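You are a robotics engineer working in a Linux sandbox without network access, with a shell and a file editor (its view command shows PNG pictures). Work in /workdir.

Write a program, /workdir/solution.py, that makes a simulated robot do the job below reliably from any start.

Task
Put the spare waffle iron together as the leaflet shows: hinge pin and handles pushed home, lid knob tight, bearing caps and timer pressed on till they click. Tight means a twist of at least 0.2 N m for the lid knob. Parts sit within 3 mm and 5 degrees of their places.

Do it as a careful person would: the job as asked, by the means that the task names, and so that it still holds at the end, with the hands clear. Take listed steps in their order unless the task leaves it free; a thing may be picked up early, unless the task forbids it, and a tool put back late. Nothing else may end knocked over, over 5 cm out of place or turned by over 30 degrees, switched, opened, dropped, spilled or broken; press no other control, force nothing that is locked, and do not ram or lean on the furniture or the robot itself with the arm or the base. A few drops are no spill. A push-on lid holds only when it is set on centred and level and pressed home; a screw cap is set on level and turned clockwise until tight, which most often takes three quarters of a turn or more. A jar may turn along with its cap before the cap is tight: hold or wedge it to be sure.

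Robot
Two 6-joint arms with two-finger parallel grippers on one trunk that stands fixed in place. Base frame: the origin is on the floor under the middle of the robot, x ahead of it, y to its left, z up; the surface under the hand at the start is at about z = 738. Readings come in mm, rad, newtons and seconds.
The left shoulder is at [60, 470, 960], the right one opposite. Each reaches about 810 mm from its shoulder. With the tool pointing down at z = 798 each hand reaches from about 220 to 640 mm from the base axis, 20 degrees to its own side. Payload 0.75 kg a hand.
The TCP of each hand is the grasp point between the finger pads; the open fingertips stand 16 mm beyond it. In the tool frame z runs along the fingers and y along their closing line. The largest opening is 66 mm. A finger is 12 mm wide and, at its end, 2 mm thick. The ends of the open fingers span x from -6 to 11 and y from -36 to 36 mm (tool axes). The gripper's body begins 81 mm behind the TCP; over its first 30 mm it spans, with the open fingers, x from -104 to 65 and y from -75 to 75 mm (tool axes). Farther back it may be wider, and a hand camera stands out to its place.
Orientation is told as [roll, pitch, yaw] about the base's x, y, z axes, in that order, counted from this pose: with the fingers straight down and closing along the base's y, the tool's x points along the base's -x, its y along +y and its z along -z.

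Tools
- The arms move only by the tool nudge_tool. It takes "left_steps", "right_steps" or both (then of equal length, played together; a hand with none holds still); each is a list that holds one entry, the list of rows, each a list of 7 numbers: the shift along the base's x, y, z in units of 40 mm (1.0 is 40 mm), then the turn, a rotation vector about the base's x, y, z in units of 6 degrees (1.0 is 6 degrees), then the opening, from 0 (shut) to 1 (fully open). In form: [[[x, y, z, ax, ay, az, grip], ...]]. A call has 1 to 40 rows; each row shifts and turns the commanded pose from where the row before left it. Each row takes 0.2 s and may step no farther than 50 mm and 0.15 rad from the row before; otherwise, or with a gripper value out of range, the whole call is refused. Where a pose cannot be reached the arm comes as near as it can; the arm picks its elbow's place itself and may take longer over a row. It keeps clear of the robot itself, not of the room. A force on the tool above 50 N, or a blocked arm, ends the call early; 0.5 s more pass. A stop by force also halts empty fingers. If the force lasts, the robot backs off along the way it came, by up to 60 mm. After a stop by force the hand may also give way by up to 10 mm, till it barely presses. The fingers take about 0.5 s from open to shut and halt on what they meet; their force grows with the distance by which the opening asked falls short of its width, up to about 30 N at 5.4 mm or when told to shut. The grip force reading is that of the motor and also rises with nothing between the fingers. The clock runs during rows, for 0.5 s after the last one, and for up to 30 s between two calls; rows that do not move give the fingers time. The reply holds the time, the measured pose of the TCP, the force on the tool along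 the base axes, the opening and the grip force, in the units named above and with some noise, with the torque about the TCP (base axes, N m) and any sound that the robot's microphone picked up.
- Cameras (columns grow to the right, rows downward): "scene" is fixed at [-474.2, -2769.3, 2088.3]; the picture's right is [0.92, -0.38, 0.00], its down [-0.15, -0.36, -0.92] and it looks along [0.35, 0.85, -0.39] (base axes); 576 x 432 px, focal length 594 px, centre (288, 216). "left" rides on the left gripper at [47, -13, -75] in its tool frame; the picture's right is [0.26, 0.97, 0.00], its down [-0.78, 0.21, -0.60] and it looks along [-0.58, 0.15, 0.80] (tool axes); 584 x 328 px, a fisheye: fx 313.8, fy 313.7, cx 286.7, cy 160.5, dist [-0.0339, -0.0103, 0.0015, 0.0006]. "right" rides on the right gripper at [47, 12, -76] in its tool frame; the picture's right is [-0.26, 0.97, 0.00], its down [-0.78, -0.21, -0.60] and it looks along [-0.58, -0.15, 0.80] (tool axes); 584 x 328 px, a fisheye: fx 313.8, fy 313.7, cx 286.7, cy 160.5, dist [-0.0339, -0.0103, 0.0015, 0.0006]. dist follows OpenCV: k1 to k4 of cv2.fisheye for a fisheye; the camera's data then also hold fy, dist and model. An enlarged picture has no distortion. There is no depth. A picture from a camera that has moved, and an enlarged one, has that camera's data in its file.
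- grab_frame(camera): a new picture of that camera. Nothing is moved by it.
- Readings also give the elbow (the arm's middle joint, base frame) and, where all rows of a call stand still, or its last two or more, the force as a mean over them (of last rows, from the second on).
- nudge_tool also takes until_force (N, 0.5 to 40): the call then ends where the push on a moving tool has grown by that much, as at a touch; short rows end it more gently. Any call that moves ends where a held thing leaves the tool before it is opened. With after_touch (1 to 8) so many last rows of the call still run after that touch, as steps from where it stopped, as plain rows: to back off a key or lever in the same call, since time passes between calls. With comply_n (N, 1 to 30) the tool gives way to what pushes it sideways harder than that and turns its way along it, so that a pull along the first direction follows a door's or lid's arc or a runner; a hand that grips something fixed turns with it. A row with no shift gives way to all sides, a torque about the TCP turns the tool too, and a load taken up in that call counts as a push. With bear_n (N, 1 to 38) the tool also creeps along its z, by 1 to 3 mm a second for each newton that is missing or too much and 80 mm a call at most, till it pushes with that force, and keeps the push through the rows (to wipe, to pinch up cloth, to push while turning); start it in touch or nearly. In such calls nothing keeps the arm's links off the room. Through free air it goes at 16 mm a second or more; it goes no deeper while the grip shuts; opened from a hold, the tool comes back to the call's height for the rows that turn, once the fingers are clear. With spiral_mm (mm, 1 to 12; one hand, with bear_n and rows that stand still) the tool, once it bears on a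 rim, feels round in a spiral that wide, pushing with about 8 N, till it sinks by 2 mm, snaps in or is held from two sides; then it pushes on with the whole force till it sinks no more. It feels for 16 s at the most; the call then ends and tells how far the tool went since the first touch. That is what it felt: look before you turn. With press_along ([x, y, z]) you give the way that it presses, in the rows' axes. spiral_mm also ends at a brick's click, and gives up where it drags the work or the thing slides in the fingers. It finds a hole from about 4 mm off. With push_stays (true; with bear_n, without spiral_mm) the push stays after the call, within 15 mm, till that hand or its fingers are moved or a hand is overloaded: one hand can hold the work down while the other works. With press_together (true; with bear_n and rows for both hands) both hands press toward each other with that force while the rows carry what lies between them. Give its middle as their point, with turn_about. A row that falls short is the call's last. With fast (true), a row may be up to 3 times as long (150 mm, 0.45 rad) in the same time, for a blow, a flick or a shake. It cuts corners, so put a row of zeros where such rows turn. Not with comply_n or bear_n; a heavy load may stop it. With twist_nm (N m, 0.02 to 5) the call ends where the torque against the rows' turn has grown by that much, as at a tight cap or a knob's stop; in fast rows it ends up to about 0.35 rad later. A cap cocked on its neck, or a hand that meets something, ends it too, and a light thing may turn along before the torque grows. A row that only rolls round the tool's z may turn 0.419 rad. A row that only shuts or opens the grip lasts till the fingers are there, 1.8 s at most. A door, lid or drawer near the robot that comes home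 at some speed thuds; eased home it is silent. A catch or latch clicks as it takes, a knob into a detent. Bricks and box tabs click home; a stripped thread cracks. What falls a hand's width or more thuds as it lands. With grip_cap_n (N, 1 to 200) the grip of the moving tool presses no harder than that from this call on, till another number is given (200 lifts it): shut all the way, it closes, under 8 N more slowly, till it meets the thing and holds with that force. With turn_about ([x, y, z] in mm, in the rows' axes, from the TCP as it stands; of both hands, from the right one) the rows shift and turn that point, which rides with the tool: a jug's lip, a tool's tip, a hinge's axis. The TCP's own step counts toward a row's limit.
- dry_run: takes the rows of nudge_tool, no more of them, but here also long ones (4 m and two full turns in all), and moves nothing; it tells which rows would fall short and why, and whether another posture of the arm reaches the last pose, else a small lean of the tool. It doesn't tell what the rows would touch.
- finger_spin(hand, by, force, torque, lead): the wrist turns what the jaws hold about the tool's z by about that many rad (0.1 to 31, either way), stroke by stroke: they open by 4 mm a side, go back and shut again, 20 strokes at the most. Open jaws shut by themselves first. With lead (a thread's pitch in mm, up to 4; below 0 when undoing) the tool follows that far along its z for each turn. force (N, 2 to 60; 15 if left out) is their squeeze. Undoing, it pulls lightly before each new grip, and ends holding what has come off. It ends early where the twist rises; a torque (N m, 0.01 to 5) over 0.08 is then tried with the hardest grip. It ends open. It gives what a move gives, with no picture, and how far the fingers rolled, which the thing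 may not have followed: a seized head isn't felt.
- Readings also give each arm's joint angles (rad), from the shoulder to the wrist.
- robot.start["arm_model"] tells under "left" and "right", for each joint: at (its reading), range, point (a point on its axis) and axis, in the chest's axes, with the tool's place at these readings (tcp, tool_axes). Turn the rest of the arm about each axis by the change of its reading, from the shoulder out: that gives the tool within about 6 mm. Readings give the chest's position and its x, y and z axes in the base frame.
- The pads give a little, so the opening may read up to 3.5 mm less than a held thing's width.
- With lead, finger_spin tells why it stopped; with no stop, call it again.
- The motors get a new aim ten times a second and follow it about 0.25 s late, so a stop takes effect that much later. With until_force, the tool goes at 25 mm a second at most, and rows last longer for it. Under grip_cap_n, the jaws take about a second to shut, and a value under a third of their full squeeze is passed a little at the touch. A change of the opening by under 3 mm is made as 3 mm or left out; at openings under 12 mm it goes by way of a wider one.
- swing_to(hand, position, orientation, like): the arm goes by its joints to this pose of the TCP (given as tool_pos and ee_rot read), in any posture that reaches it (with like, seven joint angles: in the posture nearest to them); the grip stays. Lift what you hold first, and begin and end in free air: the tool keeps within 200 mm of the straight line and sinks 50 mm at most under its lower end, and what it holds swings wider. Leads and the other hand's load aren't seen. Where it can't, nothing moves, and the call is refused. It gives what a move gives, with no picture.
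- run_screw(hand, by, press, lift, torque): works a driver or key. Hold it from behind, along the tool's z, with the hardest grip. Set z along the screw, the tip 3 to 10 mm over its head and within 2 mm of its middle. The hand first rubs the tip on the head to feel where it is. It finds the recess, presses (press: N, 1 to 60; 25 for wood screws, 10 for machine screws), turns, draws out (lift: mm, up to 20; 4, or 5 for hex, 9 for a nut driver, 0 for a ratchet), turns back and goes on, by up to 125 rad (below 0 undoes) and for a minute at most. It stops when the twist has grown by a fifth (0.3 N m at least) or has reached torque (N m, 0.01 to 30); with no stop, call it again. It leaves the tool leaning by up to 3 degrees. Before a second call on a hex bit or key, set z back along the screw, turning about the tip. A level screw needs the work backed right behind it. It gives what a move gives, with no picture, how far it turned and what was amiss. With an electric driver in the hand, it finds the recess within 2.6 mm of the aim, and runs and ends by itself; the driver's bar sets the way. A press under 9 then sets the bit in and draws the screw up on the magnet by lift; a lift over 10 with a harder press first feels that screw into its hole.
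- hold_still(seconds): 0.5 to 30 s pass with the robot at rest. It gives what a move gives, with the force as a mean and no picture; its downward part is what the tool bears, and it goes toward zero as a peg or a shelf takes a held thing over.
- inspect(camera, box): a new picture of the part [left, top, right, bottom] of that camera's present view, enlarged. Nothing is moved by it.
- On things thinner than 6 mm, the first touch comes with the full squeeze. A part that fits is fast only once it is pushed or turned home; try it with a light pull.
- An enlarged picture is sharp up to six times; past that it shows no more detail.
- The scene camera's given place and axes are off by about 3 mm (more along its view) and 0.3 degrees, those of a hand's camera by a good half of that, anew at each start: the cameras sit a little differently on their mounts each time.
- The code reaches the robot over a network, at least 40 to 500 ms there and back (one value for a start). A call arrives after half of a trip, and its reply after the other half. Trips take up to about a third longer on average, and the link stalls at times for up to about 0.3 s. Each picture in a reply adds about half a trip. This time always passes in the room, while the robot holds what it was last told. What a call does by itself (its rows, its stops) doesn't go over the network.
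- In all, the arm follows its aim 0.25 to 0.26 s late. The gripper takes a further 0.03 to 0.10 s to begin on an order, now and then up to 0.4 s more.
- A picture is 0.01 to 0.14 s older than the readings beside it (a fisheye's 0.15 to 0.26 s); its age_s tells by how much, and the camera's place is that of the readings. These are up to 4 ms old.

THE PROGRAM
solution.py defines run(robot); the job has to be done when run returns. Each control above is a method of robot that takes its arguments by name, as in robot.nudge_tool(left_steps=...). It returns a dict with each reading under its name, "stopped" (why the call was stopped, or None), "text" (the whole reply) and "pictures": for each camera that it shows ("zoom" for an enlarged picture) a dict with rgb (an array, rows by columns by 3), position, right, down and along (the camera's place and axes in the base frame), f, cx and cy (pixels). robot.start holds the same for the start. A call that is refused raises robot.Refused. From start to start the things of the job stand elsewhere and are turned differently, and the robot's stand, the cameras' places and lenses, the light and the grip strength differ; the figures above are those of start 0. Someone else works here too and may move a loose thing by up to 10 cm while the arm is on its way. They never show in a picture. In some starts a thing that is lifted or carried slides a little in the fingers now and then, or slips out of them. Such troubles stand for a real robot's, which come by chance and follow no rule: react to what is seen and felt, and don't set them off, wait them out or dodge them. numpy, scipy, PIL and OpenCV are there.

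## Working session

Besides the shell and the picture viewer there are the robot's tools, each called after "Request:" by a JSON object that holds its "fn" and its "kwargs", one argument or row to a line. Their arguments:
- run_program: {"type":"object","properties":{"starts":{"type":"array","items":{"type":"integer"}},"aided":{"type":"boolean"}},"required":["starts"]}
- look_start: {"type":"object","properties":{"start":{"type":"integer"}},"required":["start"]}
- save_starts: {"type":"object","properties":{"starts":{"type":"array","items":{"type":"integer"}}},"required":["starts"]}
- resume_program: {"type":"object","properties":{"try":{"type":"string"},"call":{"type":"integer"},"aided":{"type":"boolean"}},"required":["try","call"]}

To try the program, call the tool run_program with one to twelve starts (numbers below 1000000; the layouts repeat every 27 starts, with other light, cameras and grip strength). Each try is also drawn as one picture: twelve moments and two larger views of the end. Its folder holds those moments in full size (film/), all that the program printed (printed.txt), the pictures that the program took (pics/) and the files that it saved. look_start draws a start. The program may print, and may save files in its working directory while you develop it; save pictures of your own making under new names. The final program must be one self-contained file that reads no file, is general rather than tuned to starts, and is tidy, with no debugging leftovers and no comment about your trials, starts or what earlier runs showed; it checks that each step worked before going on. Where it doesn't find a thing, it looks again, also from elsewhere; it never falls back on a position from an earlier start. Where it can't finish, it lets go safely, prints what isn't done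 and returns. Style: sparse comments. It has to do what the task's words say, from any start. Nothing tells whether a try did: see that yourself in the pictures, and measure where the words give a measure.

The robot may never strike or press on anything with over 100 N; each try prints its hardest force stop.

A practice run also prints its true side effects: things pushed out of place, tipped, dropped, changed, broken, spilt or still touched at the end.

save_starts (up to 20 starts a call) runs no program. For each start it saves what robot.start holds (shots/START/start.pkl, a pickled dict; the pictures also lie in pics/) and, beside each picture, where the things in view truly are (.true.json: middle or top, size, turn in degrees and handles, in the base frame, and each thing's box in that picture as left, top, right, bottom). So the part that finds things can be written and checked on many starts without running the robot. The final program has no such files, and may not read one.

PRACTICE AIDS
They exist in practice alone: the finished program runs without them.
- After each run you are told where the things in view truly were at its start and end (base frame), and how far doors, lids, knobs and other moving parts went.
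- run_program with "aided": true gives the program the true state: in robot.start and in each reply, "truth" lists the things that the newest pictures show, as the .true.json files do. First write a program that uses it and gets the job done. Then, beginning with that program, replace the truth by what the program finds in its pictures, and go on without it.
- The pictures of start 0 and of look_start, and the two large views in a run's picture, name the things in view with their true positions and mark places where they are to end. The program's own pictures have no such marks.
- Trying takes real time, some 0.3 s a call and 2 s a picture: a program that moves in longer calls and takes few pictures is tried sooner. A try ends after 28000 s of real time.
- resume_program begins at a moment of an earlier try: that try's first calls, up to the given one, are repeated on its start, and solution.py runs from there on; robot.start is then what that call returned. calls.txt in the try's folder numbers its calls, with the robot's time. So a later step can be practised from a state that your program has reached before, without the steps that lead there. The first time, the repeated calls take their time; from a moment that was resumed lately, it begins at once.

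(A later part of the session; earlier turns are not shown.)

Request:
{"fn": "run_program", "kwargs": {
  "starts": [73,46,49,50,51,26,28,40,21,37],
  "aided": true
}}

```text
start 73: the program ran to its end; ended at 855 s after 416 calls; force stops 0; side effects: none; picture: runs/054_start73/film.png
truly, at the start (base frame, mm): waffle iron frame middle [680.0, -195.0, 796.0], turned -86.0 degrees; drip pan middle [760.0, -642.0, 760.0], turned -115.0 degrees; bearing block middle [437.0, -152.0, 764.0], turned 159.0 degrees; bearing block middle [476.0, -312.0, 764.0], turned 89.0 degrees; iron housing middle [407.0, 137.0, 769.0], turned -84.0 degrees; eared waffle grid middle [665.0, 93.0, 757.0], turned -88.0 degrees; bossed waffle grid middle [733.0, 333.0, 773.0], turned -69.0 degrees; iron lid middle [480.0, -598.0, 767.0], turned -89.0 degrees; hinge pin middle [645.0, -455.0, 754.0], turned -28.0 degrees; iron handle middle [548.0, -303.0, 754.0], turned -95.0 degrees; iron handle middle [509.0, -215.0, 754.0], turned -153.0 degrees; bearing cap middle [531.0, -126.0, 762.0], turned 4.0 degrees; bearing cap middle [405.0, -277.0, 762.0], turned 162.0 degrees; lid knob middle [486.0, -363.0, 755.0], turned -97.0 degrees; clip-on timer middle [755.0, -457.0, 754.0], turned -169.0 degrees
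truly, at the end (base frame, mm): waffle iron frame middle [434.0, -140.0, 796.0], turned -85.0 degrees; drip pan middle [433.0, -141.0, 778.0], turned -85.0 degrees; bearing block middle [383.0, -435.0, 764.0], turned 124.0 degrees; bearing block middle [405.0, -722.0, 764.0], turned 65.0 degrees; iron housing middle [402.0, 234.0, 769.0], turned -118.0 degrees; eared waffle grid middle [665.0, 93.0, 757.0], turned -88.0 degrees; bossed waffle grid middle [733.0, 333.0, 773.0], turned -69.0 degrees; iron lid middle [480.0, -598.0, 767.0], turned -89.0 degrees; hinge pin middle [645.0, -455.0, 754.0], turned -28.0 degrees; iron handle middle [581.0, -420.0, 754.0], turned -175.0 degrees; iron handle middle [393.0, 97.0, 754.0], turned -115.0 degrees; bearing cap middle [472.0, 122.0, 762.0], turned -26.0 degrees; bearing cap middle [537.0, -742.0, 762.0], turned -175.0 degrees; lid knob middle [411.0, -663.0, 755.0], turned -122.0 degrees; clip-on timer middle [755.0, -457.0, 754.0], turned -169.0 degrees

start 46: the program ran to its end; ended at 1705 s after 1104 calls; force stops 0; side effects: iron keeper1 on the floor; iron grip1 on the floor; picture: runs/054_start46/film.png
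truly, at the start (base frame, mm): waffle iron frame middle [680.0, -195.0, 796.0], turned -86.0 degrees; drip pan middle [760.0, -642.0, 760.0], turned -115.0 degrees; bearing block middle [437.0, -152.0, 764.0], turned 159.0 degrees; bearing block middle [476.0, -312.0, 764.0], turned 89.0 degrees; iron housing middle [407.0, 137.0, 769.0], turned -84.0 degrees; eared waffle grid middle [665.0, 93.0, 757.0], turned -88.0 degrees; bossed waffle grid middle [733.0, 333.0, 773.0], turned -69.0 degrees; iron lid middle [480.0, -598.0, 767.0], turned -89.0 degrees; hinge pin middle [645.0, -455.0, 754.0], turned -28.0 degrees; iron handle middle [548.0, -303.0, 754.0], turned -95.0 degrees; iron handle middle [509.0, -215.0, 754.0], turned -153.0 degrees; bearing cap middle [531.0, -126.0, 762.0], turned 4.0 degrees; bearing cap middle [405.0, -277.0, 762.0], turned 162.0 degrees; lid knob middle [486.0, -363.0, 755.0], turned -97.0 degrees; clip-on timer middle [755.0, -457.0, 754.0], turned -169.0 degrees
truly, at the end (base frame, mm): waffle iron frame middle [680.0, -195.0, 796.0], turned -86.0 degrees; drip pan middle [760.0, -642.0, 760.0], turned -115.0 degrees; bearing block middle [437.0, -152.0, 764.0], turned 159.0 degrees; bearing block middle [402.0, -755.0, 764.0], turned 64.0 degrees; iron housing middle [368.0, 249.0, 769.0], turned -118.0 degrees; eared waffle grid middle [665.0, 93.0, 757.0], turned -88.0 degrees; bossed waffle grid middle [733.0, 333.0, 773.0], turned -69.0 degrees; iron lid middle [480.0, -598.0, 767.0], turned -89.0 degrees; hinge pin middle [645.0, -455.0, 754.0], turned -28.0 degrees; iron handle middle [374.0, -628.0, 754.0], turned 125.0 degrees; bearing cap middle [531.0, -126.0, 762.0], turned 4.0 degrees; bearing cap middle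 [563.0, -619.0, 20.0], turned -23.0 degrees; lid knob middle [429.0, -702.0, 755.0], turned -121.0 degrees; clip-on timer middle [755.0, -457.0, 754.0], turned -169.0 degrees
Trying again: the bearing block is not where it was.
Trying again: the bearing cap is not where it was.
Trying again: the handle is not where it was.

start 49: the program ran to its end; ended at 730 s after 380 calls; force stops 0; side effects: none; picture: runs/054_start49/film.png
truly, at the start (base frame, mm): waffle iron frame middle [615.0, -151.0, 801.0], turned -91.0 degrees; drip pan middle [694.0, -622.0, 765.0], turned -114.0 degrees; bearing block middle [449.0, -39.0, 769.0], turned -43.0 degrees; bearing block middle [347.0, -273.0, 769.0], turned 32.0 degrees; iron housing middle [387.0, 245.0, 774.0], turned -87.0 degrees; eared waffle grid middle [632.0, 145.0, 762.0], turned -91.0 degrees; bossed waffle grid middle [646.0, 377.0, 778.0], turned 116.0 degrees; iron lid middle [374.0, -553.0, 772.0], turned -90.0 degrees; hinge pin middle [373.0, -323.0, 759.0], turned 90.0 degrees; iron handle middle [642.0, -411.0, 759.0], turned -27.0 degrees; iron handle middle [554.0, -408.0, 759.0], turned -80.0 degrees; bearing cap middle [391.0, -21.0, 767.0], turned -13.0 degrees; bearing cap middle [457.0, -249.0, 767.0], turned 138.0 degrees; lid knob middle [284.0, -186.0, 760.0], turned -87.0 degrees; clip-on timer middle [377.0, -204.0, 759.0], turned 120.0 degrees
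truly, at the end (base frame, mm): waffle iron frame middle [374.0, -129.0, 801.0], turned -93.0 degrees; drip pan middle [373.0, -129.0, 783.0], turned -92.0 degrees; bearing block middle [432.0, -718.0, 769.0], turned -90.0 degrees; bearing block middle [525.0, -531.0, 769.0], turned -90.0 degrees; iron housing middle [383.0, 244.0, 774.0], turned -122.0 degrees; eared waffle grid middle [632.0, 145.0, 762.0], turned -91.0 degrees; bossed waffle grid middle [646.0, 377.0, 778.0], turned 116.0 degrees; iron lid middle [374.0, -553.0, 772.0], turned -90.0 degrees; hinge pin middle [485.0, -691.0, 759.0], turned 61.0 degrees; iron handle middle [642.0, -411.0, 759.0], turned -27.0 degrees; iron handle middle [554.0, -408.0, 759.0], turned -80.0 degrees; bearing cap middle [323.0, -638.0, 767.0], turned 0.0 degrees; bearing cap middle [484.0, -601.0, 767.0], turned 179.0 degrees; lid knob middle [314.0, -709.0, 760.0], turned -178.0 degrees; clip-on timer middle [478.0, -370.0, 759.0], turned -180.0 degrees
Trying again: the frame has moved.

start 50: the program ran to its end; ended at 829 s after 413 calls; force stops 0; side effects: none; picture: runs/054_start50/film.png
truly, at the start (base frame, mm): waffle iron frame middle [597.0, -172.0, 789.0], turned -89.0 degrees; drip pan middle [677.0, -580.0, 753.0], turned 143.0 degrees; bearing block middle [443.0, -343.0, 757.0], turned -176.0 degrees; bearing block middle [443.0, -58.0, 757.0], turned -133.0 degrees; iron housing middle [378.0, 196.0, 761.0], turned -91.0 degrees; eared waffle grid middle [614.0, 120.0, 749.0], turned -92.0 degrees; bossed waffle grid middle [669.0, 347.0, 766.0], turned 25.0 degrees; iron lid middle [384.0, -603.0, 760.0], turned -98.0 degrees; hinge pin middle [301.0, -261.0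, 747.0], turned -85.0 degrees; iron handle middle [448.0, -262.0, 747.0], turned -88.0 degrees; iron handle middle [363.0, -202.0, 747.0], turned -176.0 degrees; bearing cap middle [312.0, -80.0, 755.0], turned 126.0 degrees; bearing cap middle [385.0, -145.0, 755.0], turned 111.0 degrees; lid knob middle [278.0, -323.0, 747.0], turned 122.0 degrees; clip-on timer middle [270.0, -165.0, 747.0], turned 59.0 degrees
truly, at the end (base frame, mm): waffle iron frame middle [362.0, -133.0, 789.0], turned -90.0 degrees; drip pan middle [362.0, -133.0, 771.0], turned -91.0 degrees; bearing block middle [306.0, -743.0, 757.0], turned 62.0 degrees; bearing block middle [349.0, -411.0, 757.0], turned 92.0 degrees; iron housing middle [375.0, 244.0, 761.0], turned -121.0 degrees; eared waffle grid middle [614.0, 120.0, 749.0], turned -92.0 degrees; bossed waffle grid middle [669.0, 347.0, 766.0], turned 25.0 degrees; iron lid middle [384.0, -603.0, 760.0], turned -98.0 degrees; hinge pin middle [473.0, -669.0, 747.0], turned -89.0 degrees; iron handle middle [537.0, -419.0, 747.0], turned 151.0 degrees; iron handle middle [477.0, -721.0, 747.0], turned -179.0 degrees; bearing cap middle [536.0, 381.0, 755.0], turned -178.0 degrees; bearing cap middle [564.0, -706.0, 755.0], turned 1.0 degrees; lid knob middle [286.0, -410.0, 747.0], turned 121.0 degrees; clip-on timer middle [303.0, -662.0, 747.0], turned -29.0 degrees
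truly, parts that move: high chair tray turns from 0 (shut) to 95 (open) degrees: -0 at the start, -0 to -0 on the way, -0 at the end
Trying again: the lid knob is not where it was.

start 51: the program ran to its end; ended at 830 s after 377 calls; force stops 0; side effects: none; picture: runs/054_start51/film.png
truly, at the start (base frame, mm): waffle iron frame middle [633.0, -211.0, 801.0], turned -84.0 degrees; drip pan middle [691.0, -685.0, 765.0], turned -79.0 degrees; bearing block middle [437.0, -111.0, 769.0], turned -101.0 degrees; bearing block middle [483.0, -187.0, 769.0], turned -83.0 degrees; iron housing middle [367.0, 201.0, 774.0], turned -83.0 degrees; eared waffle grid middle [614.0, 105.0, 762.0], turned -84.0 degrees; bossed waffle grid middle [598.0, 346.0, 778.0], turned -77.0 degrees; iron lid middle [440.0, -622.0, 772.0], turned -85.0 degrees; hinge pin middle [359.0, -319.0, 759.0], turned -109.0 degrees; iron handle middle [478.0, -350.0, 759.0], turned -101.0 degrees; iron handle middle [589.0, -448.0, 759.0], turned -9.0 degrees; bearing cap middle [454.0, -45.0, 767.0], turned -74.0 degrees; bearing cap middle [315.0, -118.0, 767.0], turned -178.0 degrees; lid knob middle [429.0, -172.0, 760.0], turned 180.0 degrees; clip-on timer middle [705.0, -468.0, 759.0], turned -68.0 degrees
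truly, at the end (base frame, mm): waffle iron frame middle [399.0, -133.0, 801.0], turned -85.0 degrees; drip pan middle [400.0, -132.0, 783.0], turned -85.0 degrees; bearing block middle [349.0, -454.0, 769.0], turned -53.0 degrees; bearing block middle [385.0, -691.0, 769.0], turned -83.0 degrees; iron housing middle [365.0, 236.0, 774.0], turned -115.0 degrees; eared waffle grid middle [614.0, 105.0, 762.0], turned -84.0 degrees; bossed waffle grid middle [598.0, 346.0, 778.0], turned -77.0 degrees; iron lid middle [440.0, -622.0, 772.0], turned -85.0 degrees; hinge pin middle [520.0, -463.0, 759.0], turned -143.0 degrees; iron handle middle [394.0, -769.0, 759.0], turned 97.0 degrees; iron handle middle [589.0, -448.0, 759.0], turned -9.0 degrees; bearing cap middle [406.0, 133.0, 767.0], turned 96.0 degrees; bearing cap middle [504.0, -768.0, 767.0], turned -173.0 degrees; lid knob middle [595.0, -506.0, 760.0], turned -160.0 degrees; clip-on timer middle [705.0, -468.0, 759.0], turned -68.0 degrees

start 26: the program ran to its end; ended at 814 s after 408 calls; force stops 0; side effects: none; picture: runs/054_start26/film.png
truly, at the start (base frame, mm): waffle iron frame middle [639.0, -233.0, 795.0], turned -90.0 degrees; drip pan middle [706.0, -733.0, 759.0], turned -134.0 degrees; bearing block middle [479.0, -287.0, 763.0], turned -92.0 degrees; bearing block middle [469.0, -169.0, 763.0], turned -13.0 degrees; iron housing middle [399.0, 173.0, 767.0], turned -90.0 degrees; eared waffle grid middle [644.0, 44.0, 755.0], turned -91.0 degrees; bossed waffle grid middle [716.0, 267.0, 771.0], turned -88.0 degrees; iron lid middle [398.0, -610.0, 766.0], turned -88.0 degrees; hinge pin middle [365.0, -285.0, 753.0], turned -26.0 degrees; iron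 handle middle [551.0, -477.0, 753.0], turned -69.0 degrees; iron handle middle [691.0, -496.0, 753.0], turned -54.0 degrees; bearing cap middle [408.0, -146.0, 761.0], turned 93.0 degrees; bearing cap middle [384.0, -92.0, 761.0], turned -97.0 degrees; lid knob middle [331.0, -370.0, 753.0], turned -118.0 degrees; clip-on timer middle [429.0, -379.0, 753.0], turned 14.0 degrees
truly, at the end (base frame, mm): waffle iron frame middle [414.0, -115.0, 795.0], turned -94.0 degrees; drip pan middle [414.0, -115.0, 777.0], turned -94.0 degrees; bearing block middle [339.0, -735.0, 763.0], turned -150.0 degrees; bearing block middle [339.0, -675.0, 763.0], turned -90.0 degrees; iron housing middle [419.0, 229.0, 767.0], turned -129.0 degrees; eared waffle grid middle [645.0, 44.0, 755.0], turned -91.0 degrees; bossed waffle grid middle [716.0, 267.0, 771.0], turned -88.0 degrees; iron lid middle [398.0, -610.0, 766.0], turned -88.0 degrees; hinge pin middle [450.0, -715.0, 753.0], turned 0.0 degrees; iron handle middle [551.0, -477.0, 753.0], turned -69.0 degrees; iron handle middle [691.0, -496.0, 753.0], turned -54.0 degrees; bearing cap middle [468.0, -814.0, 761.0], turned -60.0 degrees; bearing cap middle [618.0, -486.0, 761.0], turned 180.0 degrees; lid knob middle [539.0, -556.0, 753.0], turned -124.0 degrees; clip-on timer middle [349.0, -814.0, 753.0], turned -60.0 degrees

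start 28: the program ran to its end; ended at 693 s after 372 calls; force stops 0; side effects: none; picture: runs/054_start28/film.png
truly, at the start (base frame, mm): waffle iron frame middle [635.0, -116.0, 795.0], turned -85.0 degrees; drip pan middle [701.0, -567.0, 759.0], turned 25.0 degrees; bearing block middle [434.0, -18.0, 763.0], turned -117.0 degrees; bearing block middle [462.0, -115.0, 763.0], turned -97.0 degrees; iron housing middle [371.0, 271.0, 767.0], turned -84.0 degrees; eared waffle grid middle [628.0, 184.0, 755.0], turned -86.0 degrees; bossed waffle grid middle [669.0, 393.0, 772.0], turned -89.0 degrees; iron lid middle [447.0, -562.0, 766.0], turned -86.0 degrees; hinge pin middle [456.0, -183.0, 753.0], turned -80.0 degrees; iron handle middle [457.0, -282.0, 753.0], turned -134.0 degrees; iron handle middle [742.0, -358.0, 753.0], turned 100.0 degrees; bearing cap middle [363.0, -200.0, 761.0], turned -23.0 degrees; bearing cap middle [391.0, -82.0, 761.0], turned -168.0 degrees; lid knob middle [329.0, -304.0, 753.0], turned 129.0 degrees; clip-on timer middle [313.0, -25.0, 753.0], turned -69.0 degrees
truly, at the end (base frame, mm): waffle iron frame middle [405.0, -138.0, 795.0], turned -84.0 degrees; drip pan middle [404.0, -139.0, 777.0], turned 96.0 degrees; bearing block middle [515.0, 370.0, 763.0], turned 65.0 degrees; bearing block middle [354.0, -384.0, 763.0], turned -84.0 degrees; iron housing middle [365.0, 244.0, 767.0], turned -116.0 degrees; eared waffle grid middle [628.0, 184.0, 755.0], turned -86.0 degrees; bossed waffle grid middle [669.0, 393.0, 772.0], turned -89.0 degrees; iron lid middle [447.0, -562.0, 766.0], turned -86.0 degrees; hinge pin middle [615.0, -420.0, 753.0], turned -85.0 degrees; iron handle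 middle [383.0, -702.0, 753.0], turned 95.0 degrees; iron handle middle [742.0, -358.0, 753.0], turned 100.0 degrees; bearing cap middle [532.0, -377.0, 761.0], turned -24.0 degrees; bearing cap middle [524.0, -708.0, 761.0], turned 96.0 degrees; lid knob middle [508.0, -649.0, 753.0], turned 86.0 degrees; clip-on timer middle [613.0, -359.0, 753.0], turned -175.0 degrees

start 40: the program ran to its end; ended at 210 s after 101 calls; force stops 0; side effects: none; picture: runs/054_start40/film.png
truly, at the start (base frame, mm): waffle iron frame middle [633.0, -177.0, 790.0], turned -85.0 degrees; drip pan middle [763.0, -588.0, 754.0], turned -129.0 degrees; bearing block middle [305.0, -209.0, 758.0], turned -22.0 degrees; bearing block middle [373.0, -333.0, 758.0], turned -60.0 degrees; iron housing middle [369.0, 228.0, 762.0], turned -86.0 degrees; eared waffle grid middle [611.0, 140.0, 750.0], turned -84.0 degrees; bossed waffle grid middle [661.0, 380.0, 767.0], turned -31.0 degrees; iron lid middle [443.0, -563.0, 761.0], turned -82.0 degrees; hinge pin middle [308.0, -316.0, 748.0], turned 160.0 degrees; iron handle middle [406.0, -257.0, 748.0], turned -178.0 degrees; iron handle middle [592.0, -545.0, 748.0], turned 104.0 degrees; bearing cap middle [316.0, -142.0, 756.0], turned 10.0 degrees; bearing cap middle [388.0, -58.0, 756.0], turned 62.0 degrees; lid knob middle [474.0, -69.0, 748.0], turned -22.0 degrees; clip-on timer middle [442.0, -328.0, 748.0], turned 156.0 degrees
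truly, at the end (base frame, mm): waffle iron frame middle [633.0, -177.0, 790.0], turned -85.0 degrees; drip pan middle [763.0, -588.0, 754.0], turned -129.0 degrees; bearing block middle [305.0, -209.0, 758.0], turned -22.0 degrees; bearing block middle [373.0, -333.0, 758.0], turned -60.0 degrees; iron housing middle [369.0, 228.0, 762.0], turned -86.0 degrees; eared waffle grid middle [611.0, 140.0, 750.0], turned -84.0 degrees; bossed waffle grid middle [661.0, 380.0, 767.0], turned -31.0 degrees; iron lid middle [443.0, -563.0, 761.0], turned -82.0 degrees; hinge pin middle [308.0, -316.0, 748.0], turned 160.0 degrees; iron handle middle [406.0, -257.0, 748.0], turned -178.0 degrees; iron handle middle [592.0, -545.0, 748.0], turned 104.0 degrees; bearing cap middle [316.0, -142.0, 756.0], turned 10.0 degrees; bearing cap middle [388.0, -58.0, 756.0], turned 62.0 degrees; lid knob middle [474.0, -69.0, 748.0], turned -22.0 degrees; clip-on timer middle [442.0, -328.0, 748.0], turned 156.0 degrees
Trying again: no room for the lid.
Trying again: no room for the lid.
Trying again: no room for the lid.
Trying again: no room for the lid.
Trying again: no room for the lid.
Trying again: no room for the lid.
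Trying again: no room for the lid.

start 21: the program ran to its end; ended at 348 s after 154 calls; force stops 0; side effects: none; picture: runs/054_start21/film.png
truly, at the start (base frame, mm): waffle iron frame middle [607.0, -197.0, 789.0], turned -96.0 degrees; drip pan middle [664.0, -625.0, 753.0], turned -178.0 degrees; bearing block middle [298.0, -60.0, 757.0], turned 121.0 degrees; bearing block middle [329.0, -298.0, 757.0], turned -100.0 degrees; iron housing middle [412.0, 197.0, 762.0], turned -93.0 degrees; eared waffle grid middle [639.0, 113.0, 750.0], turned -95.0 degrees; bossed waffle grid middle [716.0, 320.0, 766.0], turned 104.0 degrees; iron lid middle [326.0, -590.0, 760.0], turned -98.0 degrees; hinge pin middle [429.0, -105.0, 747.0], turned 15.0 degrees; iron handle middle [420.0, -350.0, 747.0], turned -170.0 degrees; iron handle middle [526.0, -467.0, 747.0], turned 164.0 degrees; bearing cap middle [436.0, -207.0, 755.0], turned 80.0 degrees; bearing cap middle [350.0, -167.0, 755.0], turned -69.0 degrees; lid knob middle [263.0, -115.0, 748.0], turned 38.0 degrees; clip-on timer middle [445.0, -281.0, 747.0], turned -84.0 degrees
truly, at the end (base frame, mm): waffle iron frame middle [607.0, -197.0, 789.0], turned -96.0 degrees; drip pan middle [664.0, -625.0, 753.0], turned -178.0 degrees; bearing block middle [298.0, -60.0, 757.0], turned 121.0 degrees; bearing block middle [329.0, -298.0, 757.0], turned -100.0 degrees; iron housing middle [412.0, 197.0, 762.0], turned -93.0 degrees; eared waffle grid middle [639.0, 113.0, 750.0], turned -95.0 degrees; bossed waffle grid middle [716.0, 320.0, 766.0], turned 104.0 degrees; iron lid middle [326.0, -590.0, 760.0], turned -98.0 degrees; hinge pin middle [429.0, -105.0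, 747.0], turned 15.0 degrees; iron handle middle [420.0, -350.0, 747.0], turned -170.0 degrees; iron handle middle [526.0, -467.0, 747.0], turned 164.0 degrees; bearing cap middle [436.0, -207.0, 755.0], turned 80.0 degrees; bearing cap middle [350.0, -167.0, 755.0], turned -69.0 degrees; lid knob middle [263.0, -115.0, 748.0], turned 38.0 degrees; clip-on timer middle [445.0, -281.0, 747.0], turned -84.0 degrees

start 37: the program ran to its end; ended at 865 s after 409 calls; force stops 0; side effects: none; picture: runs/054_start37/film.png
truly, at the start (base frame, mm): waffle iron frame middle [622.0, -116.0, 789.0], turned -88.0 degrees; drip pan middle [774.0, -517.0, 753.0], turned 148.0 degrees; bearing block middle [470.0, -53.0, 757.0], turned 140.0 degrees; bearing block middle [434.0, -305.0, 757.0], turned 9.0 degrees; iron housing middle [382.0, 286.0, 762.0], turned -93.0 degrees; eared waffle grid middle [629.0, 202.0, 750.0], turned -88.0 degrees; bossed waffle grid middle [672.0, 433.0, 766.0], turned 49.0 degrees; iron lid middle [403.0, -538.0, 760.0], turned -89.0 degrees; hinge pin middle [323.0, -221.0, 747.0], turned -42.0 degrees; iron handle middle [453.0, -241.0, 747.0], turned -151.0 degrees; iron handle middle [548.0, -366.0, 747.0], turned 121.0 degrees; bearing cap middle [337.0, -303.0, 755.0], turned -121.0 degrees; bearing cap middle [409.0, -48.0, 755.0], turned -20.0 degrees; lid knob middle [315.0, -43.0, 748.0], turned 18.0 degrees; clip-on timer middle [459.0, -153.0, 747.0], turned -95.0 degrees
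truly, at the end (base frame, mm): waffle iron frame middle [392.0, -126.0, 789.0], turned -87.0 degrees; drip pan middle [392.0, -125.0, 771.0], turned 93.0 degrees; bearing block middle [323.0, -361.0, 757.0], turned -148.0 degrees; bearing block middle [349.0, -629.0, 757.0], turned -118.0 degrees; iron housing middle [385.0, 248.0, 762.0], turned -121.0 degrees; eared waffle grid middle [629.0, 202.0, 750.0], turned -88.0 degrees; bossed waffle grid middle [672.0, 433.0, 766.0], turned 49.0 degrees; iron lid middle [403.0, -538.0, 760.0], turned -89.0 degrees; hinge pin middle [501.0, -385.0, 747.0], turned -147.0 degrees; iron handle middle [470.0, -656.0, 747.0], turned 152.0 degrees; iron handle middle [548.0, -366.0, 747.0], turned 121.0 degrees; bearing cap middle [520.0, -603.0, 755.0], turned 153.0 degrees; bearing cap middle [358.0, 428.0, 755.0], turned -178.0 degrees; lid knob middle [548.0, -673.0, 748.0], turned -36.0 degrees; clip-on timer middle [342.0, -691.0, 747.0], turned 2.0 degrees
Trying again: the bearing cap is not where it was.
```

```bash
cd /workdir; for s in 21 40; do echo "== $s"; grep -n "=== look\|TROUBLE\|Missing\|Trouble:" runs/054_start$s/out.txt | cut -c1-170 | tail -8; grep -n "drip pan" runs/054_start$s/out.txt | grep -v "=== look" | cut -c1-190 | head -12; done
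```

```text
== 21
358:=== look right [380. -80. 738.] turn 3 c139 cpu 81 ['eared grid']
370:=== look left [400. 260. 738.] turn 3 c142 cpu 82 ['eared grid']
374:=== look left [680. 380. 738.] turn 3 c144 cpu 83 ['eared grid']
375:=== look left [630. 140. 738.] turn 3 c146 cpu 84 ['eared grid']
380:=== look left [560. -80. 738.] turn 3 c148 cpu 85 ['eared grid']
388:=== look left [380. -20. 738.] turn 3 c150 cpu 85 ['eared grid']
404:    raise Missing("not found: " + ", ".join(kind.name for kind in self.missing()))
405:<run_path>.Missing: not found: eared grid
26:      try v32 housing       r0.48 no   m0.44 n126 s 5.2 tint 1.00 sh[0.49 0.33 0.79 0.73] f[0.34 0.16 0.49 0.66] at [ 446. -810.]  true drip pan 286 mm -7 deg
28:      try v32 housing       r0.44 no   m0.41 n125 s 8.6 tint 1.00 sh[0.47 0.33 0.78 0.73] f[0.36 0.16 0.48 0.68] at [ 443. -809.]  true drip pan 288 mm -7 deg
42:      try v38 drip pan      r0.70 GOOD m0.74 n240 s 1.5 tint 1.00 sh[1. 1. 1. 1.] f[0.5  0.78 0.76 0.72] at [ 668. -624.]  true drip pan 5 mm -0 deg
43:      try v38 drip pan      r0.41 no   m0.50 n172 s 4.5 tint 1.00 sh[1.   1.   0.56 1.  ] f[0.29 0.56 0.41 0.64] at [ 841. -572.]  true drip pan 185 mm -88 deg
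44:      try v38 housing       r0.36 no   m0.37 n130 s 1.0 tint 1.00 sh[0.92 0.39 0.58 1.  ] f[0.4  0.08 0.53 0.47] at [ 699. -842.]  true drip pan 220 mm -9 deg
45:      try v38 housing       r0.33 no   m0.36 n136 s 1.9 tint 1.00 sh[0.82 0.35 0.88 0.97] f[0.4  0.09 0.41 0.44] at [ 671. -838.]  true drip pan 213 mm -9 deg
46:    v38 r drip pan      ok  m0.74 n240 s 1.5 d(0.5 3.6 -0.7 | 0.1 -0.1 1.8) err [3.9  0.39 1.15] -0.2
47:      try v38 housing       r0.36 no   m0.37 n130 s 1.2 tint 1.00 sh[0.92 0.4  0.58 1.  ] f[0.4  0.07 0.54 0.48] at [ 700. -843.]  true drip pan 221 mm -9 deg
108:    v63 r drip pan      ok  m0.70 n264 s 2.8 d(-0.2 -0.9 -0.7 | 0.1 -0.0 -0.1) err [ 2.08 -2.66  0.78] -0.5
109:      try v63 housing       r0.38 no   m0.37 n159 s 0.4 tint 1.00 sh[0.45 0.53 1.   0.73] f[0.38 0.12 0.47 0.54] at [ 613. -834.]  true drip pan 215 mm -8 deg
110:      try v63 housing       r0.37 no   m0.41 n145 s 0.7 tint 1.00 sh[0.91 0.36 0.66 1.  ] f[0.33 0.12 0.63 0.4 ] at [ 669. -838.]  true drip pan 213 mm -8 deg
111:      try v63 housing       r0.31 no   m0.34 n150 s 2.5 tint 1.00 sh[1.   0.56 0.66 1.  ] f[0.32 0.11 0.62 0.44] at [ 617. -834.]  true drip pan 214 mm 172 deg
== 40
184:TROUBLE c100 Trouble('no room for the lid') | prepare move_large
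185:TROUBLE c100 Trouble('no room for the lid') | prepare move_large
186:TROUBLE c100 Trouble('no room for the lid') | prepare move_large
187:TROUBLE c100 Trouble('no room for the lid') | prepare move_large
188:TROUBLE c100 Trouble('no room for the lid') | prepare move_large
189:TROUBLE c100 Trouble('no room for the lid') | prepare move_large
190:TROUBLE c100 Trouble('no room for the lid') | prepare move_large
208:<run_path>.Trouble: no room for the lid
23:      try v32 drip pan      r0.68 no   m0.66 n100 s 1.8 tint 1.00 sh[0.56 0.5  0.61 0.5 ] f[0.88 0.88 0.29 0.86] at [ 337. -861.]  true lid 372 mm -2 deg
27:      try v32 drip pan      r0.68 no   m0.66 n100 s 1.7 tint 1.00 sh[0.56 0.5  0.62 0.5 ] f[0.88 0.88 0.29 0.86] at [ 335. -862.]  true lid 374 mm -2 deg
28:      try v32 drip pan      r0.55 no   m0.56 n152 s 7.8 tint 1.00 sh[0.55 0.69 1.   0.5 ] f[0.56 0.69 0.49 0.86] at [ 322. -754.]  true lid 276 mm -2 deg
29:      try v32 drip pan      r0.55 no   m0.56 n152 s 7.9 tint 1.00 sh[0.55 0.69 1.   0.5 ] f[0.55 0.69 0.49 0.86] at [ 322. -754.]  true lid 276 mm -3 deg
46:      try v40 drip pan      r0.80 GOOD m0.80 n199 s 2.9 tint 1.00 sh[1. 1. 1. 1.] f[0.85 0.75 0.76 0.84] at [ 770. -593.]  true drip pan 9 mm 0 deg
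47:      try v40 drip pan      r0.80 GOOD m0.80 n199 s 3.0 tint 1.00 sh[1. 1. 1. 1.] f[0.85 0.75 0.76 0.84] at [ 770. -593.]  true drip pan 9 mm 0 deg
48:      try v40 housing       r0.36 no   m0.41 n114 s 1.9 tint 1.00 sh[0.97 0.28 0.53 1.  ] f[0.4  0.39 0.45 0.41] at [ 757. -874.]  true drip pan 286 mm -30 deg
49:      try v40 housing       r0.33 no   m0.39 n116 s 1.9 tint 1.00 sh[0.54 0.22 0.95 0.89] f[0.32 0.47 0.4  0.37] at [ 748. -866.]  true drip pan 278 mm 156 deg
50:    v40 r drip pan      ok  m0.80 n199 s 2.9 d(0.3 -2.4 -0.9 | -0.0 -0.0 0.2) err [ 6.51 -5.48  0.28] 0.2
51:      try v40 housing       r0.37 no   m0.41 n114 s 1.7 tint 1.00 sh[0.97 0.27 0.53 1.  ] f[0.4  0.39 0.45 0.41] at [ 756. -875.]  true drip pan 287 mm -29 deg
103:    v61 r drip pan      ok  m0.79 n247 s 6.3 d(-0.3 -1.5 -0.6 | -0.0 0.1 -0.0) err [10.99 -9.29 -0.45] 0.1
```

```bash
cd /workdir && grep -n "== take\|TROUBLE\|LOST\|!! \|held w" runs/054_start46/out.txt | cut -c1-200 | head -40
```

```text
35:LOST c42 hinge pin
46:LOST c50 hinge pin
119:LOST c76 drip pan
140:LOST c80 hinge pin
190:LOST c99 hinge pin
196:LOST c104 drip pan
259:== take housing left c125 r 483 tilt 0 slant 0
266:   held w6.7 (-2.1 -0.7 -2.8 | 1.5 2.0 -0.5)
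273:== take lid knob right c147 r 441 tilt 0 slant 0
284:   held w28.6 (-0.7 -0.0 0.1 | 0.3 -0.7 0.0)
293:== take bearing block right c171 r 447 tilt 0 slant 0
297:LOST c173 bearing block
298:TROUBLE c173 Trouble('the bearing block is not where it was') | prepare park shift_to take take reach_for sight
314:LOST c179 drip pan
382:LOST c199 drip pan
392:== take bearing block right c206 r 400 tilt 0 slant 0
402:   held w22.9 (-1.0 -0.1 -1.5 | -0.0 -1.1 -0.0)
413:== take handle right c229 r 512 tilt 0 slant 0
421:   held w22.9 (-0.9 -0.1 -0.6 | 0.8 0.7 0.3)
432:== take bearing cap right c252 r 396 tilt 0 slant 0
441:   held w47.9 (0.5 -0.1 -0.7 | 0.1 1.1 -0.0)
446:   !! call 271 nudge_tool {'heard': 'thud, thud, thud'}
450:LOST c274 bearing cap
451:TROUBLE c275 Trouble('the bearing cap is not where it was') | prepare park shift_to set_down sight
521:LOST c331 drip pan
633:LOST c421 bearing cap
763:== take handle right c590 r 509 tilt 0 slant 0
770:   held w22.9 (-1.9 -0.0 -0.9 | 0.6 -1.7 -0.1)
778:   !! call 611 nudge_tool {'heard': 'thud, thud, thud'}
782:LOST c614 handle
783:TROUBLE c615 Trouble('the handle is not where it was') | prepare park shift_to set_down sight
853:LOST c647 bearing cap
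1142:LOST c942 bearing cap
1290:LOST c1098 handle
1296:TROUBLE c1103 Missing('not found: handle') | survey
```

```bash
cd /workdir && grep -H "try v[0-9]* drip pan .*GOOD" runs/054*/out.txt | sed 's#runs/054_start##;s#/out.txt: *try##' | awk '!s[$1 $2]++' | cut -c1-175; sed -n 150,321p src/i_survey.py
```

```text
21 v38 drip pan      r0.70 GOOD m0.74 n240 s 1.5 tint 1.00 sh[1. 1. 1. 1.] f[0.5  0.78 0.76 0.72] at [ 668. -624.]  true drip pan 5 mm -0 deg
26 v32 drip pan      r0.63 GOOD m0.61 n153 s 3.2 tint 1.00 sh[0.69 0.53 1.   0.5 ] f[0.69 0.85 0.46 0.87] at [ 282. -770.]  true lid 250 mm -1 deg
26 v92 drip pan      r0.76 GOOD m0.77 n217 s 6.1 tint 1.00 sh[0.77 1.   1.   1.  ] f[0.71 0.76 0.77 0.82] at [ 691. -753.]  true drip pan 25 mm -2 deg
28 v44 drip pan      r0.70 GOOD m0.74 n217 s 0.8 tint 1.00 sh[1.   0.96 0.48 0.83] f[0.59 0.8  0.82 0.69] at [ 706. -570.]  true drip pan 6 mm -1 deg
37 v32 drip pan      r0.73 GOOD m0.71 n111 s 1.1 tint 1.00 sh[0.64 0.5  0.69 0.5 ] f[0.86 0.85 0.46 0.87] at [ 306. -850.]  true lid 386 mm -0 deg
37 v65 drip pan      r0.71 GOOD m0.70 n127 s 3.2 tint 1.00 sh[0.8  0.5  0.87 0.5 ] f[0.75 0.86 0.57 0.84] at [ 308. -847.]  true lid 383 mm -0 deg
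37 v82 drip pan      r0.44 GOOD m0.58 n233 s 4.9 tint 1.00 sh[0.71 1.   0.81 1.  ] f[0.67 0.53 0.52 0.51] at [ 308. -854.]  true lid 390 mm -86 deg
37 v98 drip pan      r0.64 GOOD m0.70 n207 s 2.1 tint 1.00 sh[0.82 0.64 1.   0.5 ] f[0.72 0.65 0.59 0.68] at [ 781. -517.]  true drip pan 7 mm 1 deg
40 v40 drip pan      r0.80 GOOD m0.80 n199 s 2.9 tint 1.00 sh[1. 1. 1. 1.] f[0.85 0.75 0.76 0.84] at [ 770. -593.]  true drip pan 9 mm 0 deg
46 v32 drip pan      r0.63 GOOD m0.69 n119 s 2.9 tint 1.00 sh[0.8  0.5  0.47 0.5 ] f[0.83 0.7  0.5  0.67] at [ 253. -562.]  true lid 228 mm 3 deg
46 v76 drip pan      r0.53 GOOD m0.66 n180 s 9.8 tint 1.00 sh[0.47 1.   1.   1.  ] f[0.57 0.67 0.72 0.57] at [ 256. -746.]  true lid 307 mm 3 deg
46 v120 drip pan      r0.63 GOOD m0.68 n203 s 7.9 tint 1.00 sh[1.   0.76 0.75 1.  ] f[0.72 0.56 0.61 0.76] at [ 255. -802.]  true lid 348 mm 6 deg
46 v197 drip pan      r0.56 GOOD m0.63 n210 s 2.6 tint 1.00 sh[1. 1. 1. 1.] f[0.5  0.67 0.8  0.64] at [ 254. -825.]  true lid knob 214 mm 36 deg
46 v199 drip pan      r0.52 GOOD m0.63 n231 s 2.0 tint 1.00 sh[1. 1. 1. 1.] f[0.42 0.72 0.81 0.55] at [ 260. -845.]  true lid knob 221 mm 35 deg
46 v407 drip pan      r0.74 GOOD m0.74 n237 s 1.7 tint 1.00 sh[1. 1. 1. 1.] f[0.75 0.77 0.69 0.83] at [ 758. -642.]  true drip pan 2 mm 0 deg
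49 v45 drip pan      r0.70 GOOD m0.78 n234 s21.1 tint 1.00 sh[1. 1. 1. 1.] f[0.75 0.76 0.75 0.82] at [ 687. -630.]  true drip pan 10 mm -1 deg
50 v41 drip pan      r0.72 GOOD m0.76 n218 s 2.5 tint 1.00 sh[1.   0.81 1.   0.83] f[0.78 0.69 0.66 0.72] at [ 685. -575.]  true drip pan 10 mm 1 deg
51 v42 drip pan      r0.76 GOOD m0.78 n214 s 5.2 tint 1.00 sh[0.53 1.   1.   1.  ] f[0.79 0.73 0.76 0.8 ] at [ 695. -684.]  true drip pan 4 mm 0 deg
73 v36 drip pan      r0.65 GOOD m0.70 n119 s 2.9 tint 1.00 sh[0.81 0.5  0.48 0.5 ] f[0.86 0.72 0.5  0.7 ] at [ 255. -566.]  true lid 226 mm 3 deg
73 v69 drip pan      r0.55 GOOD m0.68 n187 s 6.9 tint 1.00 sh[0.51 1.   1.   1.  ] f[0.73 0.66 0.7  0.54] at [ 263. -742.]  true lid 298 mm 4 deg
73 v89 drip pan      r0.57 GOOD m0.59 n248 s 5.3 tint 1.00 sh[0.72 1.   1.   1.  ] f[0.63 0.75 0.35 0.79] at [ 252. -754.]  true lid 315 mm 2 deg
73 v105 drip pan      r0.82 GOOD m0.82 n234 s 4.6 tint 1.00 sh[1. 1. 1. 1.] f[0.74 0.8  0.86 0.85] at [ 762. -636.]  true drip pan 7 mm 0 deg

    def find_small(self, view, claimed):
        """Each place that may show a small part is enlarged, and all kinds that come into question are tried on it."""
        free, arm = self.unexplained(view, claimed), view.arm
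        hints = [(score, kind, T) for kind in self.missing() if kind in SMALL
                 for score, poses in self.candidates(view, kind, free) if score > 0.45 for T in poses]
        for _, _, at in sorted(hints, key=lambda h: -h[0]):
            here = [h for h in hints if gap(h[2], at)[0] < 25]
            hints = [h for h in hints if gap(h[2], at)[0] >= 25]
            here = [(kind, T) for _, kind, T in here if kind in self.missing() and not self.crowded(kind, T)]
            if here:
                close = self.picture(arm, apply(self.table.pose() @ at, (0, 0, 15)), 130)
                trials = [self.trial(close, kind, T, 3.0) for kind, T in here]
                self.noted(close, trials)
                best = max(trials, key=lambda t: t.rank)
                if best.good:
                    self.adopt(best)
                else:
                    self.follow_up(best)

    def follow_up(self, trial):
        if trial.rank > 0.68 - 0.06 * self.turn:
            self.leads.append((trial.kind, trial.fit.view.arm.eye.pose() @ trial.fit.C))

    def noted(self, view, trials):
        pass

    def check_ends(self, view, part):
        """A handle is open, and so dark, at one end only; True if it turns out to lie the other way round."""
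        if part.kind is not HANDLE:
            return False
        now = self.expect(view, part)
        fits = [max((Fit(view, part.shape, now.C @ flat(x, 0, 0, yaw), spread(2, 0.5, 0.5, 0.3, 0.3, 1), now.others)
                     .best(self.belief.dice) for x in (0, -7.3)), key=Fit.worth) for yaw in (np.pi, 0)]
        for k, fit in zip(BOTH, fits):
            part.sense += 1.5 * k * fit.match
            sight = inv(fit.C)[:3, 3] - HOLLOW.mean(0)
            pixels = -unit(sight)[0] * 12 * view.cam.f[0] / np.linalg.norm(sight)
            P = apply(fit.C, np.vstack([HOLLOW, RIM]))
            hidden = any(shape.hides(apply(inv(C), P), inv(C)[:3, 3]).any() for shape, C in now.others)
            if pixels > 9 and view.inside(view.cam.pixels(P)).all() and not hidden:
                u, v = view.cam.pixels(P).round().astype(int).T
                hollow, rim = np.split(view.rgb[v, u].max(1) + 4.0, [len(HOLLOW)])
                part.sense += k * (0.7 - min(1.0, np.percentile(hollow, 25) / np.median(rim))) * min(pixels / 25, 1.5)
                self.noted_end(view, part, k, pixels, np.percentile(hollow, 25) / np.median(rim))
        if part.sense < 0:
            part.sense = -part.sense
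            turned = flat((inv(now.C) @ fits[0].C)[0, 3], 0, 0, np.pi)
            part.put(part.parent, part.local @ turned, spread(1.5, 1.5, 0.5, 0.5, 0.5, 1.5))
            return True
        return False

    def noted_end(self, *a):
        pass

    def measure_all(self, view, but=None, within=420):
        """Checks the parts near the camera; one that is missed in plain view too often counts as lost."""
        eye = view.arm.eye.pose()[:3, 3]
        near = [p for p in self.parts if p is not but and np.linalg.norm(p.centre() - eye) < within]
        for part in sorted(near, key=lambda p: (p.trust < 2, -p.shape.size)):
            if part.trust < 2 and not self.in_plain_view(view, part):
                continue
            seen = self.measure(view, part, 0.41 if part.trust > 1 else 0.51 - 0.03 * self.turn)
            part.trust = min(3, part.trust + (seen is True) - (seen is False and self.in_plain_view(view, part)))
            if part.trust <= 0 and part.parent is self.table and not part.fitted:
                self.lose(part)

    def scan(self, arm):
        view = self.picture(arm)
        self.measure_all(view, within=640)
        self.find_small(view, self.find_large(view))

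    def find_mouth(self, arm, part):
        """Looks at a handle from one of its ends."""
        sideways = lambda T: -abs(unit((T @ arm.eye.local)[:3, 3] - part.centre()) @ part.pose()[:3, 0])
        poses = [T for far in (230, 300, 380) for T in self.viewpoints(arm, part.centre(), far, (45, 35, 55))]
        if self.go_to_any(arm, sorted(poses, key=lambda T: sideways(T) + 0.1 * self.belief.dice.rand())):
            self.measure_all(self.picture(arm))
            close = self.picture(arm, part.centre(), 110)
            if part in self.parts and self.measure(close, part) and self.check_ends(close, part):
                self.measure(close, part)

    def in_plain_view(self, view, part):
        fit = self.expect(view, part)
        return by_pieces(fit, part.kind)[0].mean() > 0.7 and np.linalg.norm(fit.C[:3, 3]) < 540

    def look_at(self, arm, at, distance):
        at = at + self.belief.dice.randn(3) * (20, 20, 0) * self.turn
        steepness = np.roll((70, 60, 50, 40), -self.turn)
        if self.go_to_any(arm, self.viewpoints(arm, at, distance, steepness, (290, 120))):
            self.scan(arm)

    def spot_frame(self, view):
        known, self.parts = self.parts, []
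        trials = [self.trial(view, FRAME, T @ flat(0, 0, 0, np.pi * (T[0, 1] < 0)), 5.0)
                  for _, poses in self.candidates(view, FRAME, view.free) for T in poses]
        self.parts = known
        self.noted(view, trials)
        best = max(trials, key=lambda t: t.rank, default=None)
        if best is None or not best.good:
            return False
        if self.parts:
            fit = self.expect(view, self.parts[0])
            fit.C = best.fit.C
            self.belief.take(view.arm.eye, self.parts[0], fit.refine())
            self.record(view, self.parts[0], fit, True)
            return fit.strain < 25
        self.adopt(best)
        return True

    def view_frame(self, arm, wrists):
        """Measures the frame with the wrist turned in some ways; returns how often that worked."""
        frame, seen = self.parts[0], 0
        for wrist in wrists:
            self.leaflet = apply(frame.pose(), crust(corners(pm(260), (135, 345), (0, 275)), 12.0))
            rated = [(np.abs(arm.joints(T)[3::2] - wrist).sum() + max(0, far - 480) / 60, T)
                     for far in (400, 480, 560, 640)
                     for T in self.viewpoints(arm, frame.centre(), far, (60, 70, 50, 40))]
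            if self.go_to_any(arm, [T for _, T in sorted(rated, key=lambda r: r[0])]):
                seen += bool(self.measure(self.picture(arm), frame, 0.5))
        return seen

    def get_bearings(self, arm):
        """A hand's camera points some degrees off at first; views of the frame from several sides tell how far."""
        before, parts = self.belief.snapshot(), list(self.parts)
        for k, spot in enumerate(MIDDLES):
            self.turn = k // 3
            at = (parts[0].centre() + (*np.subtract(spot, MIDDLES[0]) / 3, 0) if parts
                  else apply(self.table.pose(), (*spot, 0)))
            steepness = np.roll((70, 60, 50, 40), -self.turn)
            poses = [T for far in (450, 540) for T in self.viewpoints(arm, at, far, steepness, (290, 120))]
            if self.go_to_any(arm, poses):
                if self.spot_frame(self.picture(arm)) and self.view_frame(arm, ((0.5, 1), (-0.5, -1), (0, 0))) > 1:
                    self.parts[0].trust = 3
                    return
            self.belief.restore(before)
            self.parts = list(parts)
        raise Trouble("the frame is not found")

    def survey(self):
        """Looks over the table till each part has been seen twice, in each round from other places."""
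        self.handled = [p.kind for p in self.lost]
        arms = self.arms if self.lost and self.lost[0].centre()[1] > 0 else self.arms[::-1]
        for self.turn in range(4):
            for arm in arms:
                mine = lambda T: outreach(arm.hand, T) < outreach(self.other(arm).hand, T)
                self.leads += [(p.kind, p.pose()) for p in self.lost if mine(p.pose()) and not self.turn]
                looks = list(LOOKS[arm.hand])
                for _ in range(16):
                    self.leads = [(k, T) for k, T in self.leads if k in self.missing()]
                    lead = next((k for k, (_, T) in enumerate(self.leads) if mine(T)), None)
                    if lead is not None and (self.lost or not looks):
                        kind, T = self.leads.pop(lead)
                        self.look_at(arm, apply(T, kind.shape.middle), 300 + kind.shape.size)
                        self.leads = [(k, B) for k, B in self.leads if gap(T, B)[0] > 60]
                    elif looks and self.missing():
                        self.look_at(arm, apply(self.table.pose(), (*looks.pop(0), 0)), 450 - 35 * self.turn)
                for part in list(self.parts):
                    if part in self.parts and part.trust < 2 and mine(part.pose()):
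                        self.look_at(arm, part.centre(), 260 + part.shape.size)
                for part in self.of_kind(HANDLE):
                    if part.sense < 0.33 and mine(part.pose()) and not part.fitted:
                        self.find_mouth(arm, part)
                self.rest(arm)
        self.turn = 0
        if self.missing():
            raise Missing("not found: " + ", ".join(kind.name for kind in self.missing()))

    def find_anew(self, part):
        """Forgets how a part lies, as it may have been mistaken for itself turned over or round."""
        self.lose(part)
        self.survey()
```

```bash
cd /workdir && grep -n "eared grid  \|bossed grid  " runs/054_start21/out.txt | grep -v "=== look" | grep "true eared\| ok \|GOOD" | cut -c1-175 | head -16; echo; sed -n 100,182p runs/054_start40/out.txt | grep -v "try v" | grep "frame\|lid \|housing\|=== " | cut -c1-150 | head -20
```

```text
55:      try v47 eared grid    r0.76 no   m0.67 n136 s 1.2 tint 0.97 sh[0.84 0.47 0.08 0.43] f[0.67 0.68 0.74 0.72] at [644. 117.]  true eared grid 6 mm 1 deg
56:      try v47 eared grid    r0.48 no   m0.44 n136 s 1.6 tint 0.89 sh[0.54 0.93 0.15 0.34] f[0.39 0.49 0.48 0.62] at [665.  91.]  true eared grid 34 mm -51 deg
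58:      try v47 eared grid    r0.45 no   m0.59 n136 s 1.9 tint 0.98 sh[0.62 0.49 0.21 0.27] f[0.59 0.65 0.7  0.17] at [643. 117.]  true eared grid 6 mm -88 deg
129:      try v68 bossed grid   r0.53 GOOD m0.66 n111 s 4.0 tint 0.99 sh[1. 1. 1. 1.] f[0.69 0.54 0.71 0.51] at [654. 111.]  true eared grid 15 mm 0 deg
130:      try v68 eared grid    r0.51 no   m0.58 n135 s 0.8 tint 0.94 sh[1. 1. 1. 1.] f[0.62 0.61 0.54 0.32] at [641. 116.]  true eared grid 4 mm -36 deg
131:      try v68 eared grid    r0.41 no   m0.55 n138 s 0.6 tint 0.91 sh[1. 1. 1. 1.] f[0.59 0.61 0.51 0.16] at [641. 115.]  true eared grid 3 mm 52 deg
133:      try v68 bossed grid   r0.53 GOOD m0.67 n112 s 5.0 tint 0.99 sh[1. 1. 1. 1.] f[0.67 0.54 0.71 0.49] at [652. 110.]  true eared grid 14 mm -0 deg
134:      try v68 eared grid    r0.50 no   m0.59 n136 s 2.3 tint 0.94 sh[1. 1. 1. 1.] f[0.6  0.6  0.56 0.3 ] at [640. 115.]  true eared grid 2 mm -37 deg
135:      try v68 eared grid    r0.42 no   m0.55 n138 s 0.6 tint 0.91 sh[1. 1. 1. 1.] f[0.58 0.63 0.51 0.16] at [641. 114.]  true eared grid 2 mm 52 deg
136:    v68 l bossed grid   ok  m0.67 n112 s 5.0 d(18.2 -3.8 -0.9 | -0.4 0.2 -4.0) err [ -63.21 -207.36    0.62] -0.0
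142:    v72 l bossed grid   ok  m0.68 n159 s 8.1 d(-6.1 3.3 0.6 | 0.0 -0.0 -3.8) err [ -68.67 -202.45    0.8 ] -0.0
145:    v74 l bossed grid   ok  m0.64 n135 s15.1 d(4.8 -0.9 -0.8 | -0.0 -0.0 1.4) err [ -67.16 -202.51    0.46] -0.0
152:    v76 l bossed grid   ok  m0.74 n 24 s10.2 d(-0.9 2.1 1.0 | 0.1 -0.0 0.4) err [ -68.35 -200.41    0.89] -0.0
162:    v78 l bossed grid   ok  m0.67 n172 s 8.4 d(-0.9 0.9 0.8 | 0.1 0.1 -0.4) err [ -68.85 -200.61    0.87] 0.0
164:    v80 l bossed grid   ok  m0.68 n112 s 3.8 d(-0.9 -1.3 -0.0 | -0.1 0.1 -0.1) err [ -68.75 -200.84    1.02] -0.0
202:    v93 r bossed grid   ok  m0.53 n100 s16.3 d(1.3 0.6 1.6 | 0.2 -0.1 -1.2) err [ -68.06 -201.78    0.6 ] 0.0

=== look right [ 774. -596.  755.] turn 0 c59 cpu 45 ['eared grid', 'bossed grid', 'housing', 'hinge pin']
    v61 r frame         ok  m0.79 n107 s 4.2 d(-1.1 -1.4 -0.1 | 0.0 0.2 0.2) err [13.37 -6.5  -0.33] -0.2
=== look right [ 385. -337.  758.] turn 0 c64 cpu 49 ['eared grid', 'bossed grid', 'housing', 'hinge pin']
    v66 r frame         ok  m0.82 n147 s 0.6 d(-0.5 -0.4 0.1 | -0.0 -0.0 0.1) err [13.6  -6.5  -0.36] -0.2
    v66 r lid           ok  m0.64 n176 s 1.9 d(-0.3 -0.5 0.0 | 0.0 0.1 -0.2) err [11.15 -5.79 -0.11] -0.5
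    v66 r lid knob      ok  m0.83 n 16 s 1.2 d(-0.4 -0.2 -0.3 | -0.0 0.0 0.6) err [14.05 -5.3  -0.27] 0.0
    v71 r frame         ok  m0.80 n 46 s 3.3 d(0.2 0.1 -0.1 | 0.0 0.1 -0.2) err [13.66 -6.78 -0.19] -0.2
    v71 r lid           ok  m0.73 n144 s 4.4 d(-1.1 1.2 -0.3 | 0.1 0.1 0.2) err [11.46 -6.83  0.07] -0.5
=== look left [622. 138. 751.] turn 0 c73 cpu 53 ['eared grid', 'bossed grid', 'housing', 'hinge pin']
    v75 l frame         ok  m0.79 n123 s 2.8 d(1.3 -3.1 -0.9 | -0.1 -0.1 -0.2) err [13.59 -6.05 -0.35] -0.0
=== look left [400. 260. 738.] turn 0 c77 cpu 57 ['housing', 'hinge pin']
    v79 l lid knob      ok  m0.85 n 25 s 2.3 d(2.3 -0.9 4.3 | -0.2 -0.3 -0.3) err [13.65 -4.49  0.66] -0.0
    v79 l housing       ok  m0.75 n165 s 0.8 d(1.2 1.9 -1.0 | -0.0 -0.0 -0.3) err [11.67 -4.41  0.52] 0.2
=== look left [680. 380. 739.] turn 0 c82 cpu 60 ['hinge pin']
=== look left [630. 140. 739.] turn 0 c87 cpu 62 ['hinge pin']
    v89 l frame         ok  m0.77 n119 s 1.1 d(0.5 0.0 -0.1 | 0.0 -0.1 -0.0) err [13.87 -6.23  0.66] -0.1
=== look left [560. -80. 739.] turn 0 c91 cpu 64 ['hinge pin']
    v93 l frame         ok  m0.79 n125 s 0.9 d(-0.1 0.1 -0.3 | -0.0 -0.0 -0.0) err [14.28 -6.25  0.66] -0.1
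    v93 l lid knob      ok  m0.85 n 42 s 1.4 d(-0.1 -0.6 0.0 | 0.0 -0.0 -0.8) err [15.48 -5.57  0.44] -0.0
=== look left [383. 223. 765.] turn 0 c94 cpu 66 []
```

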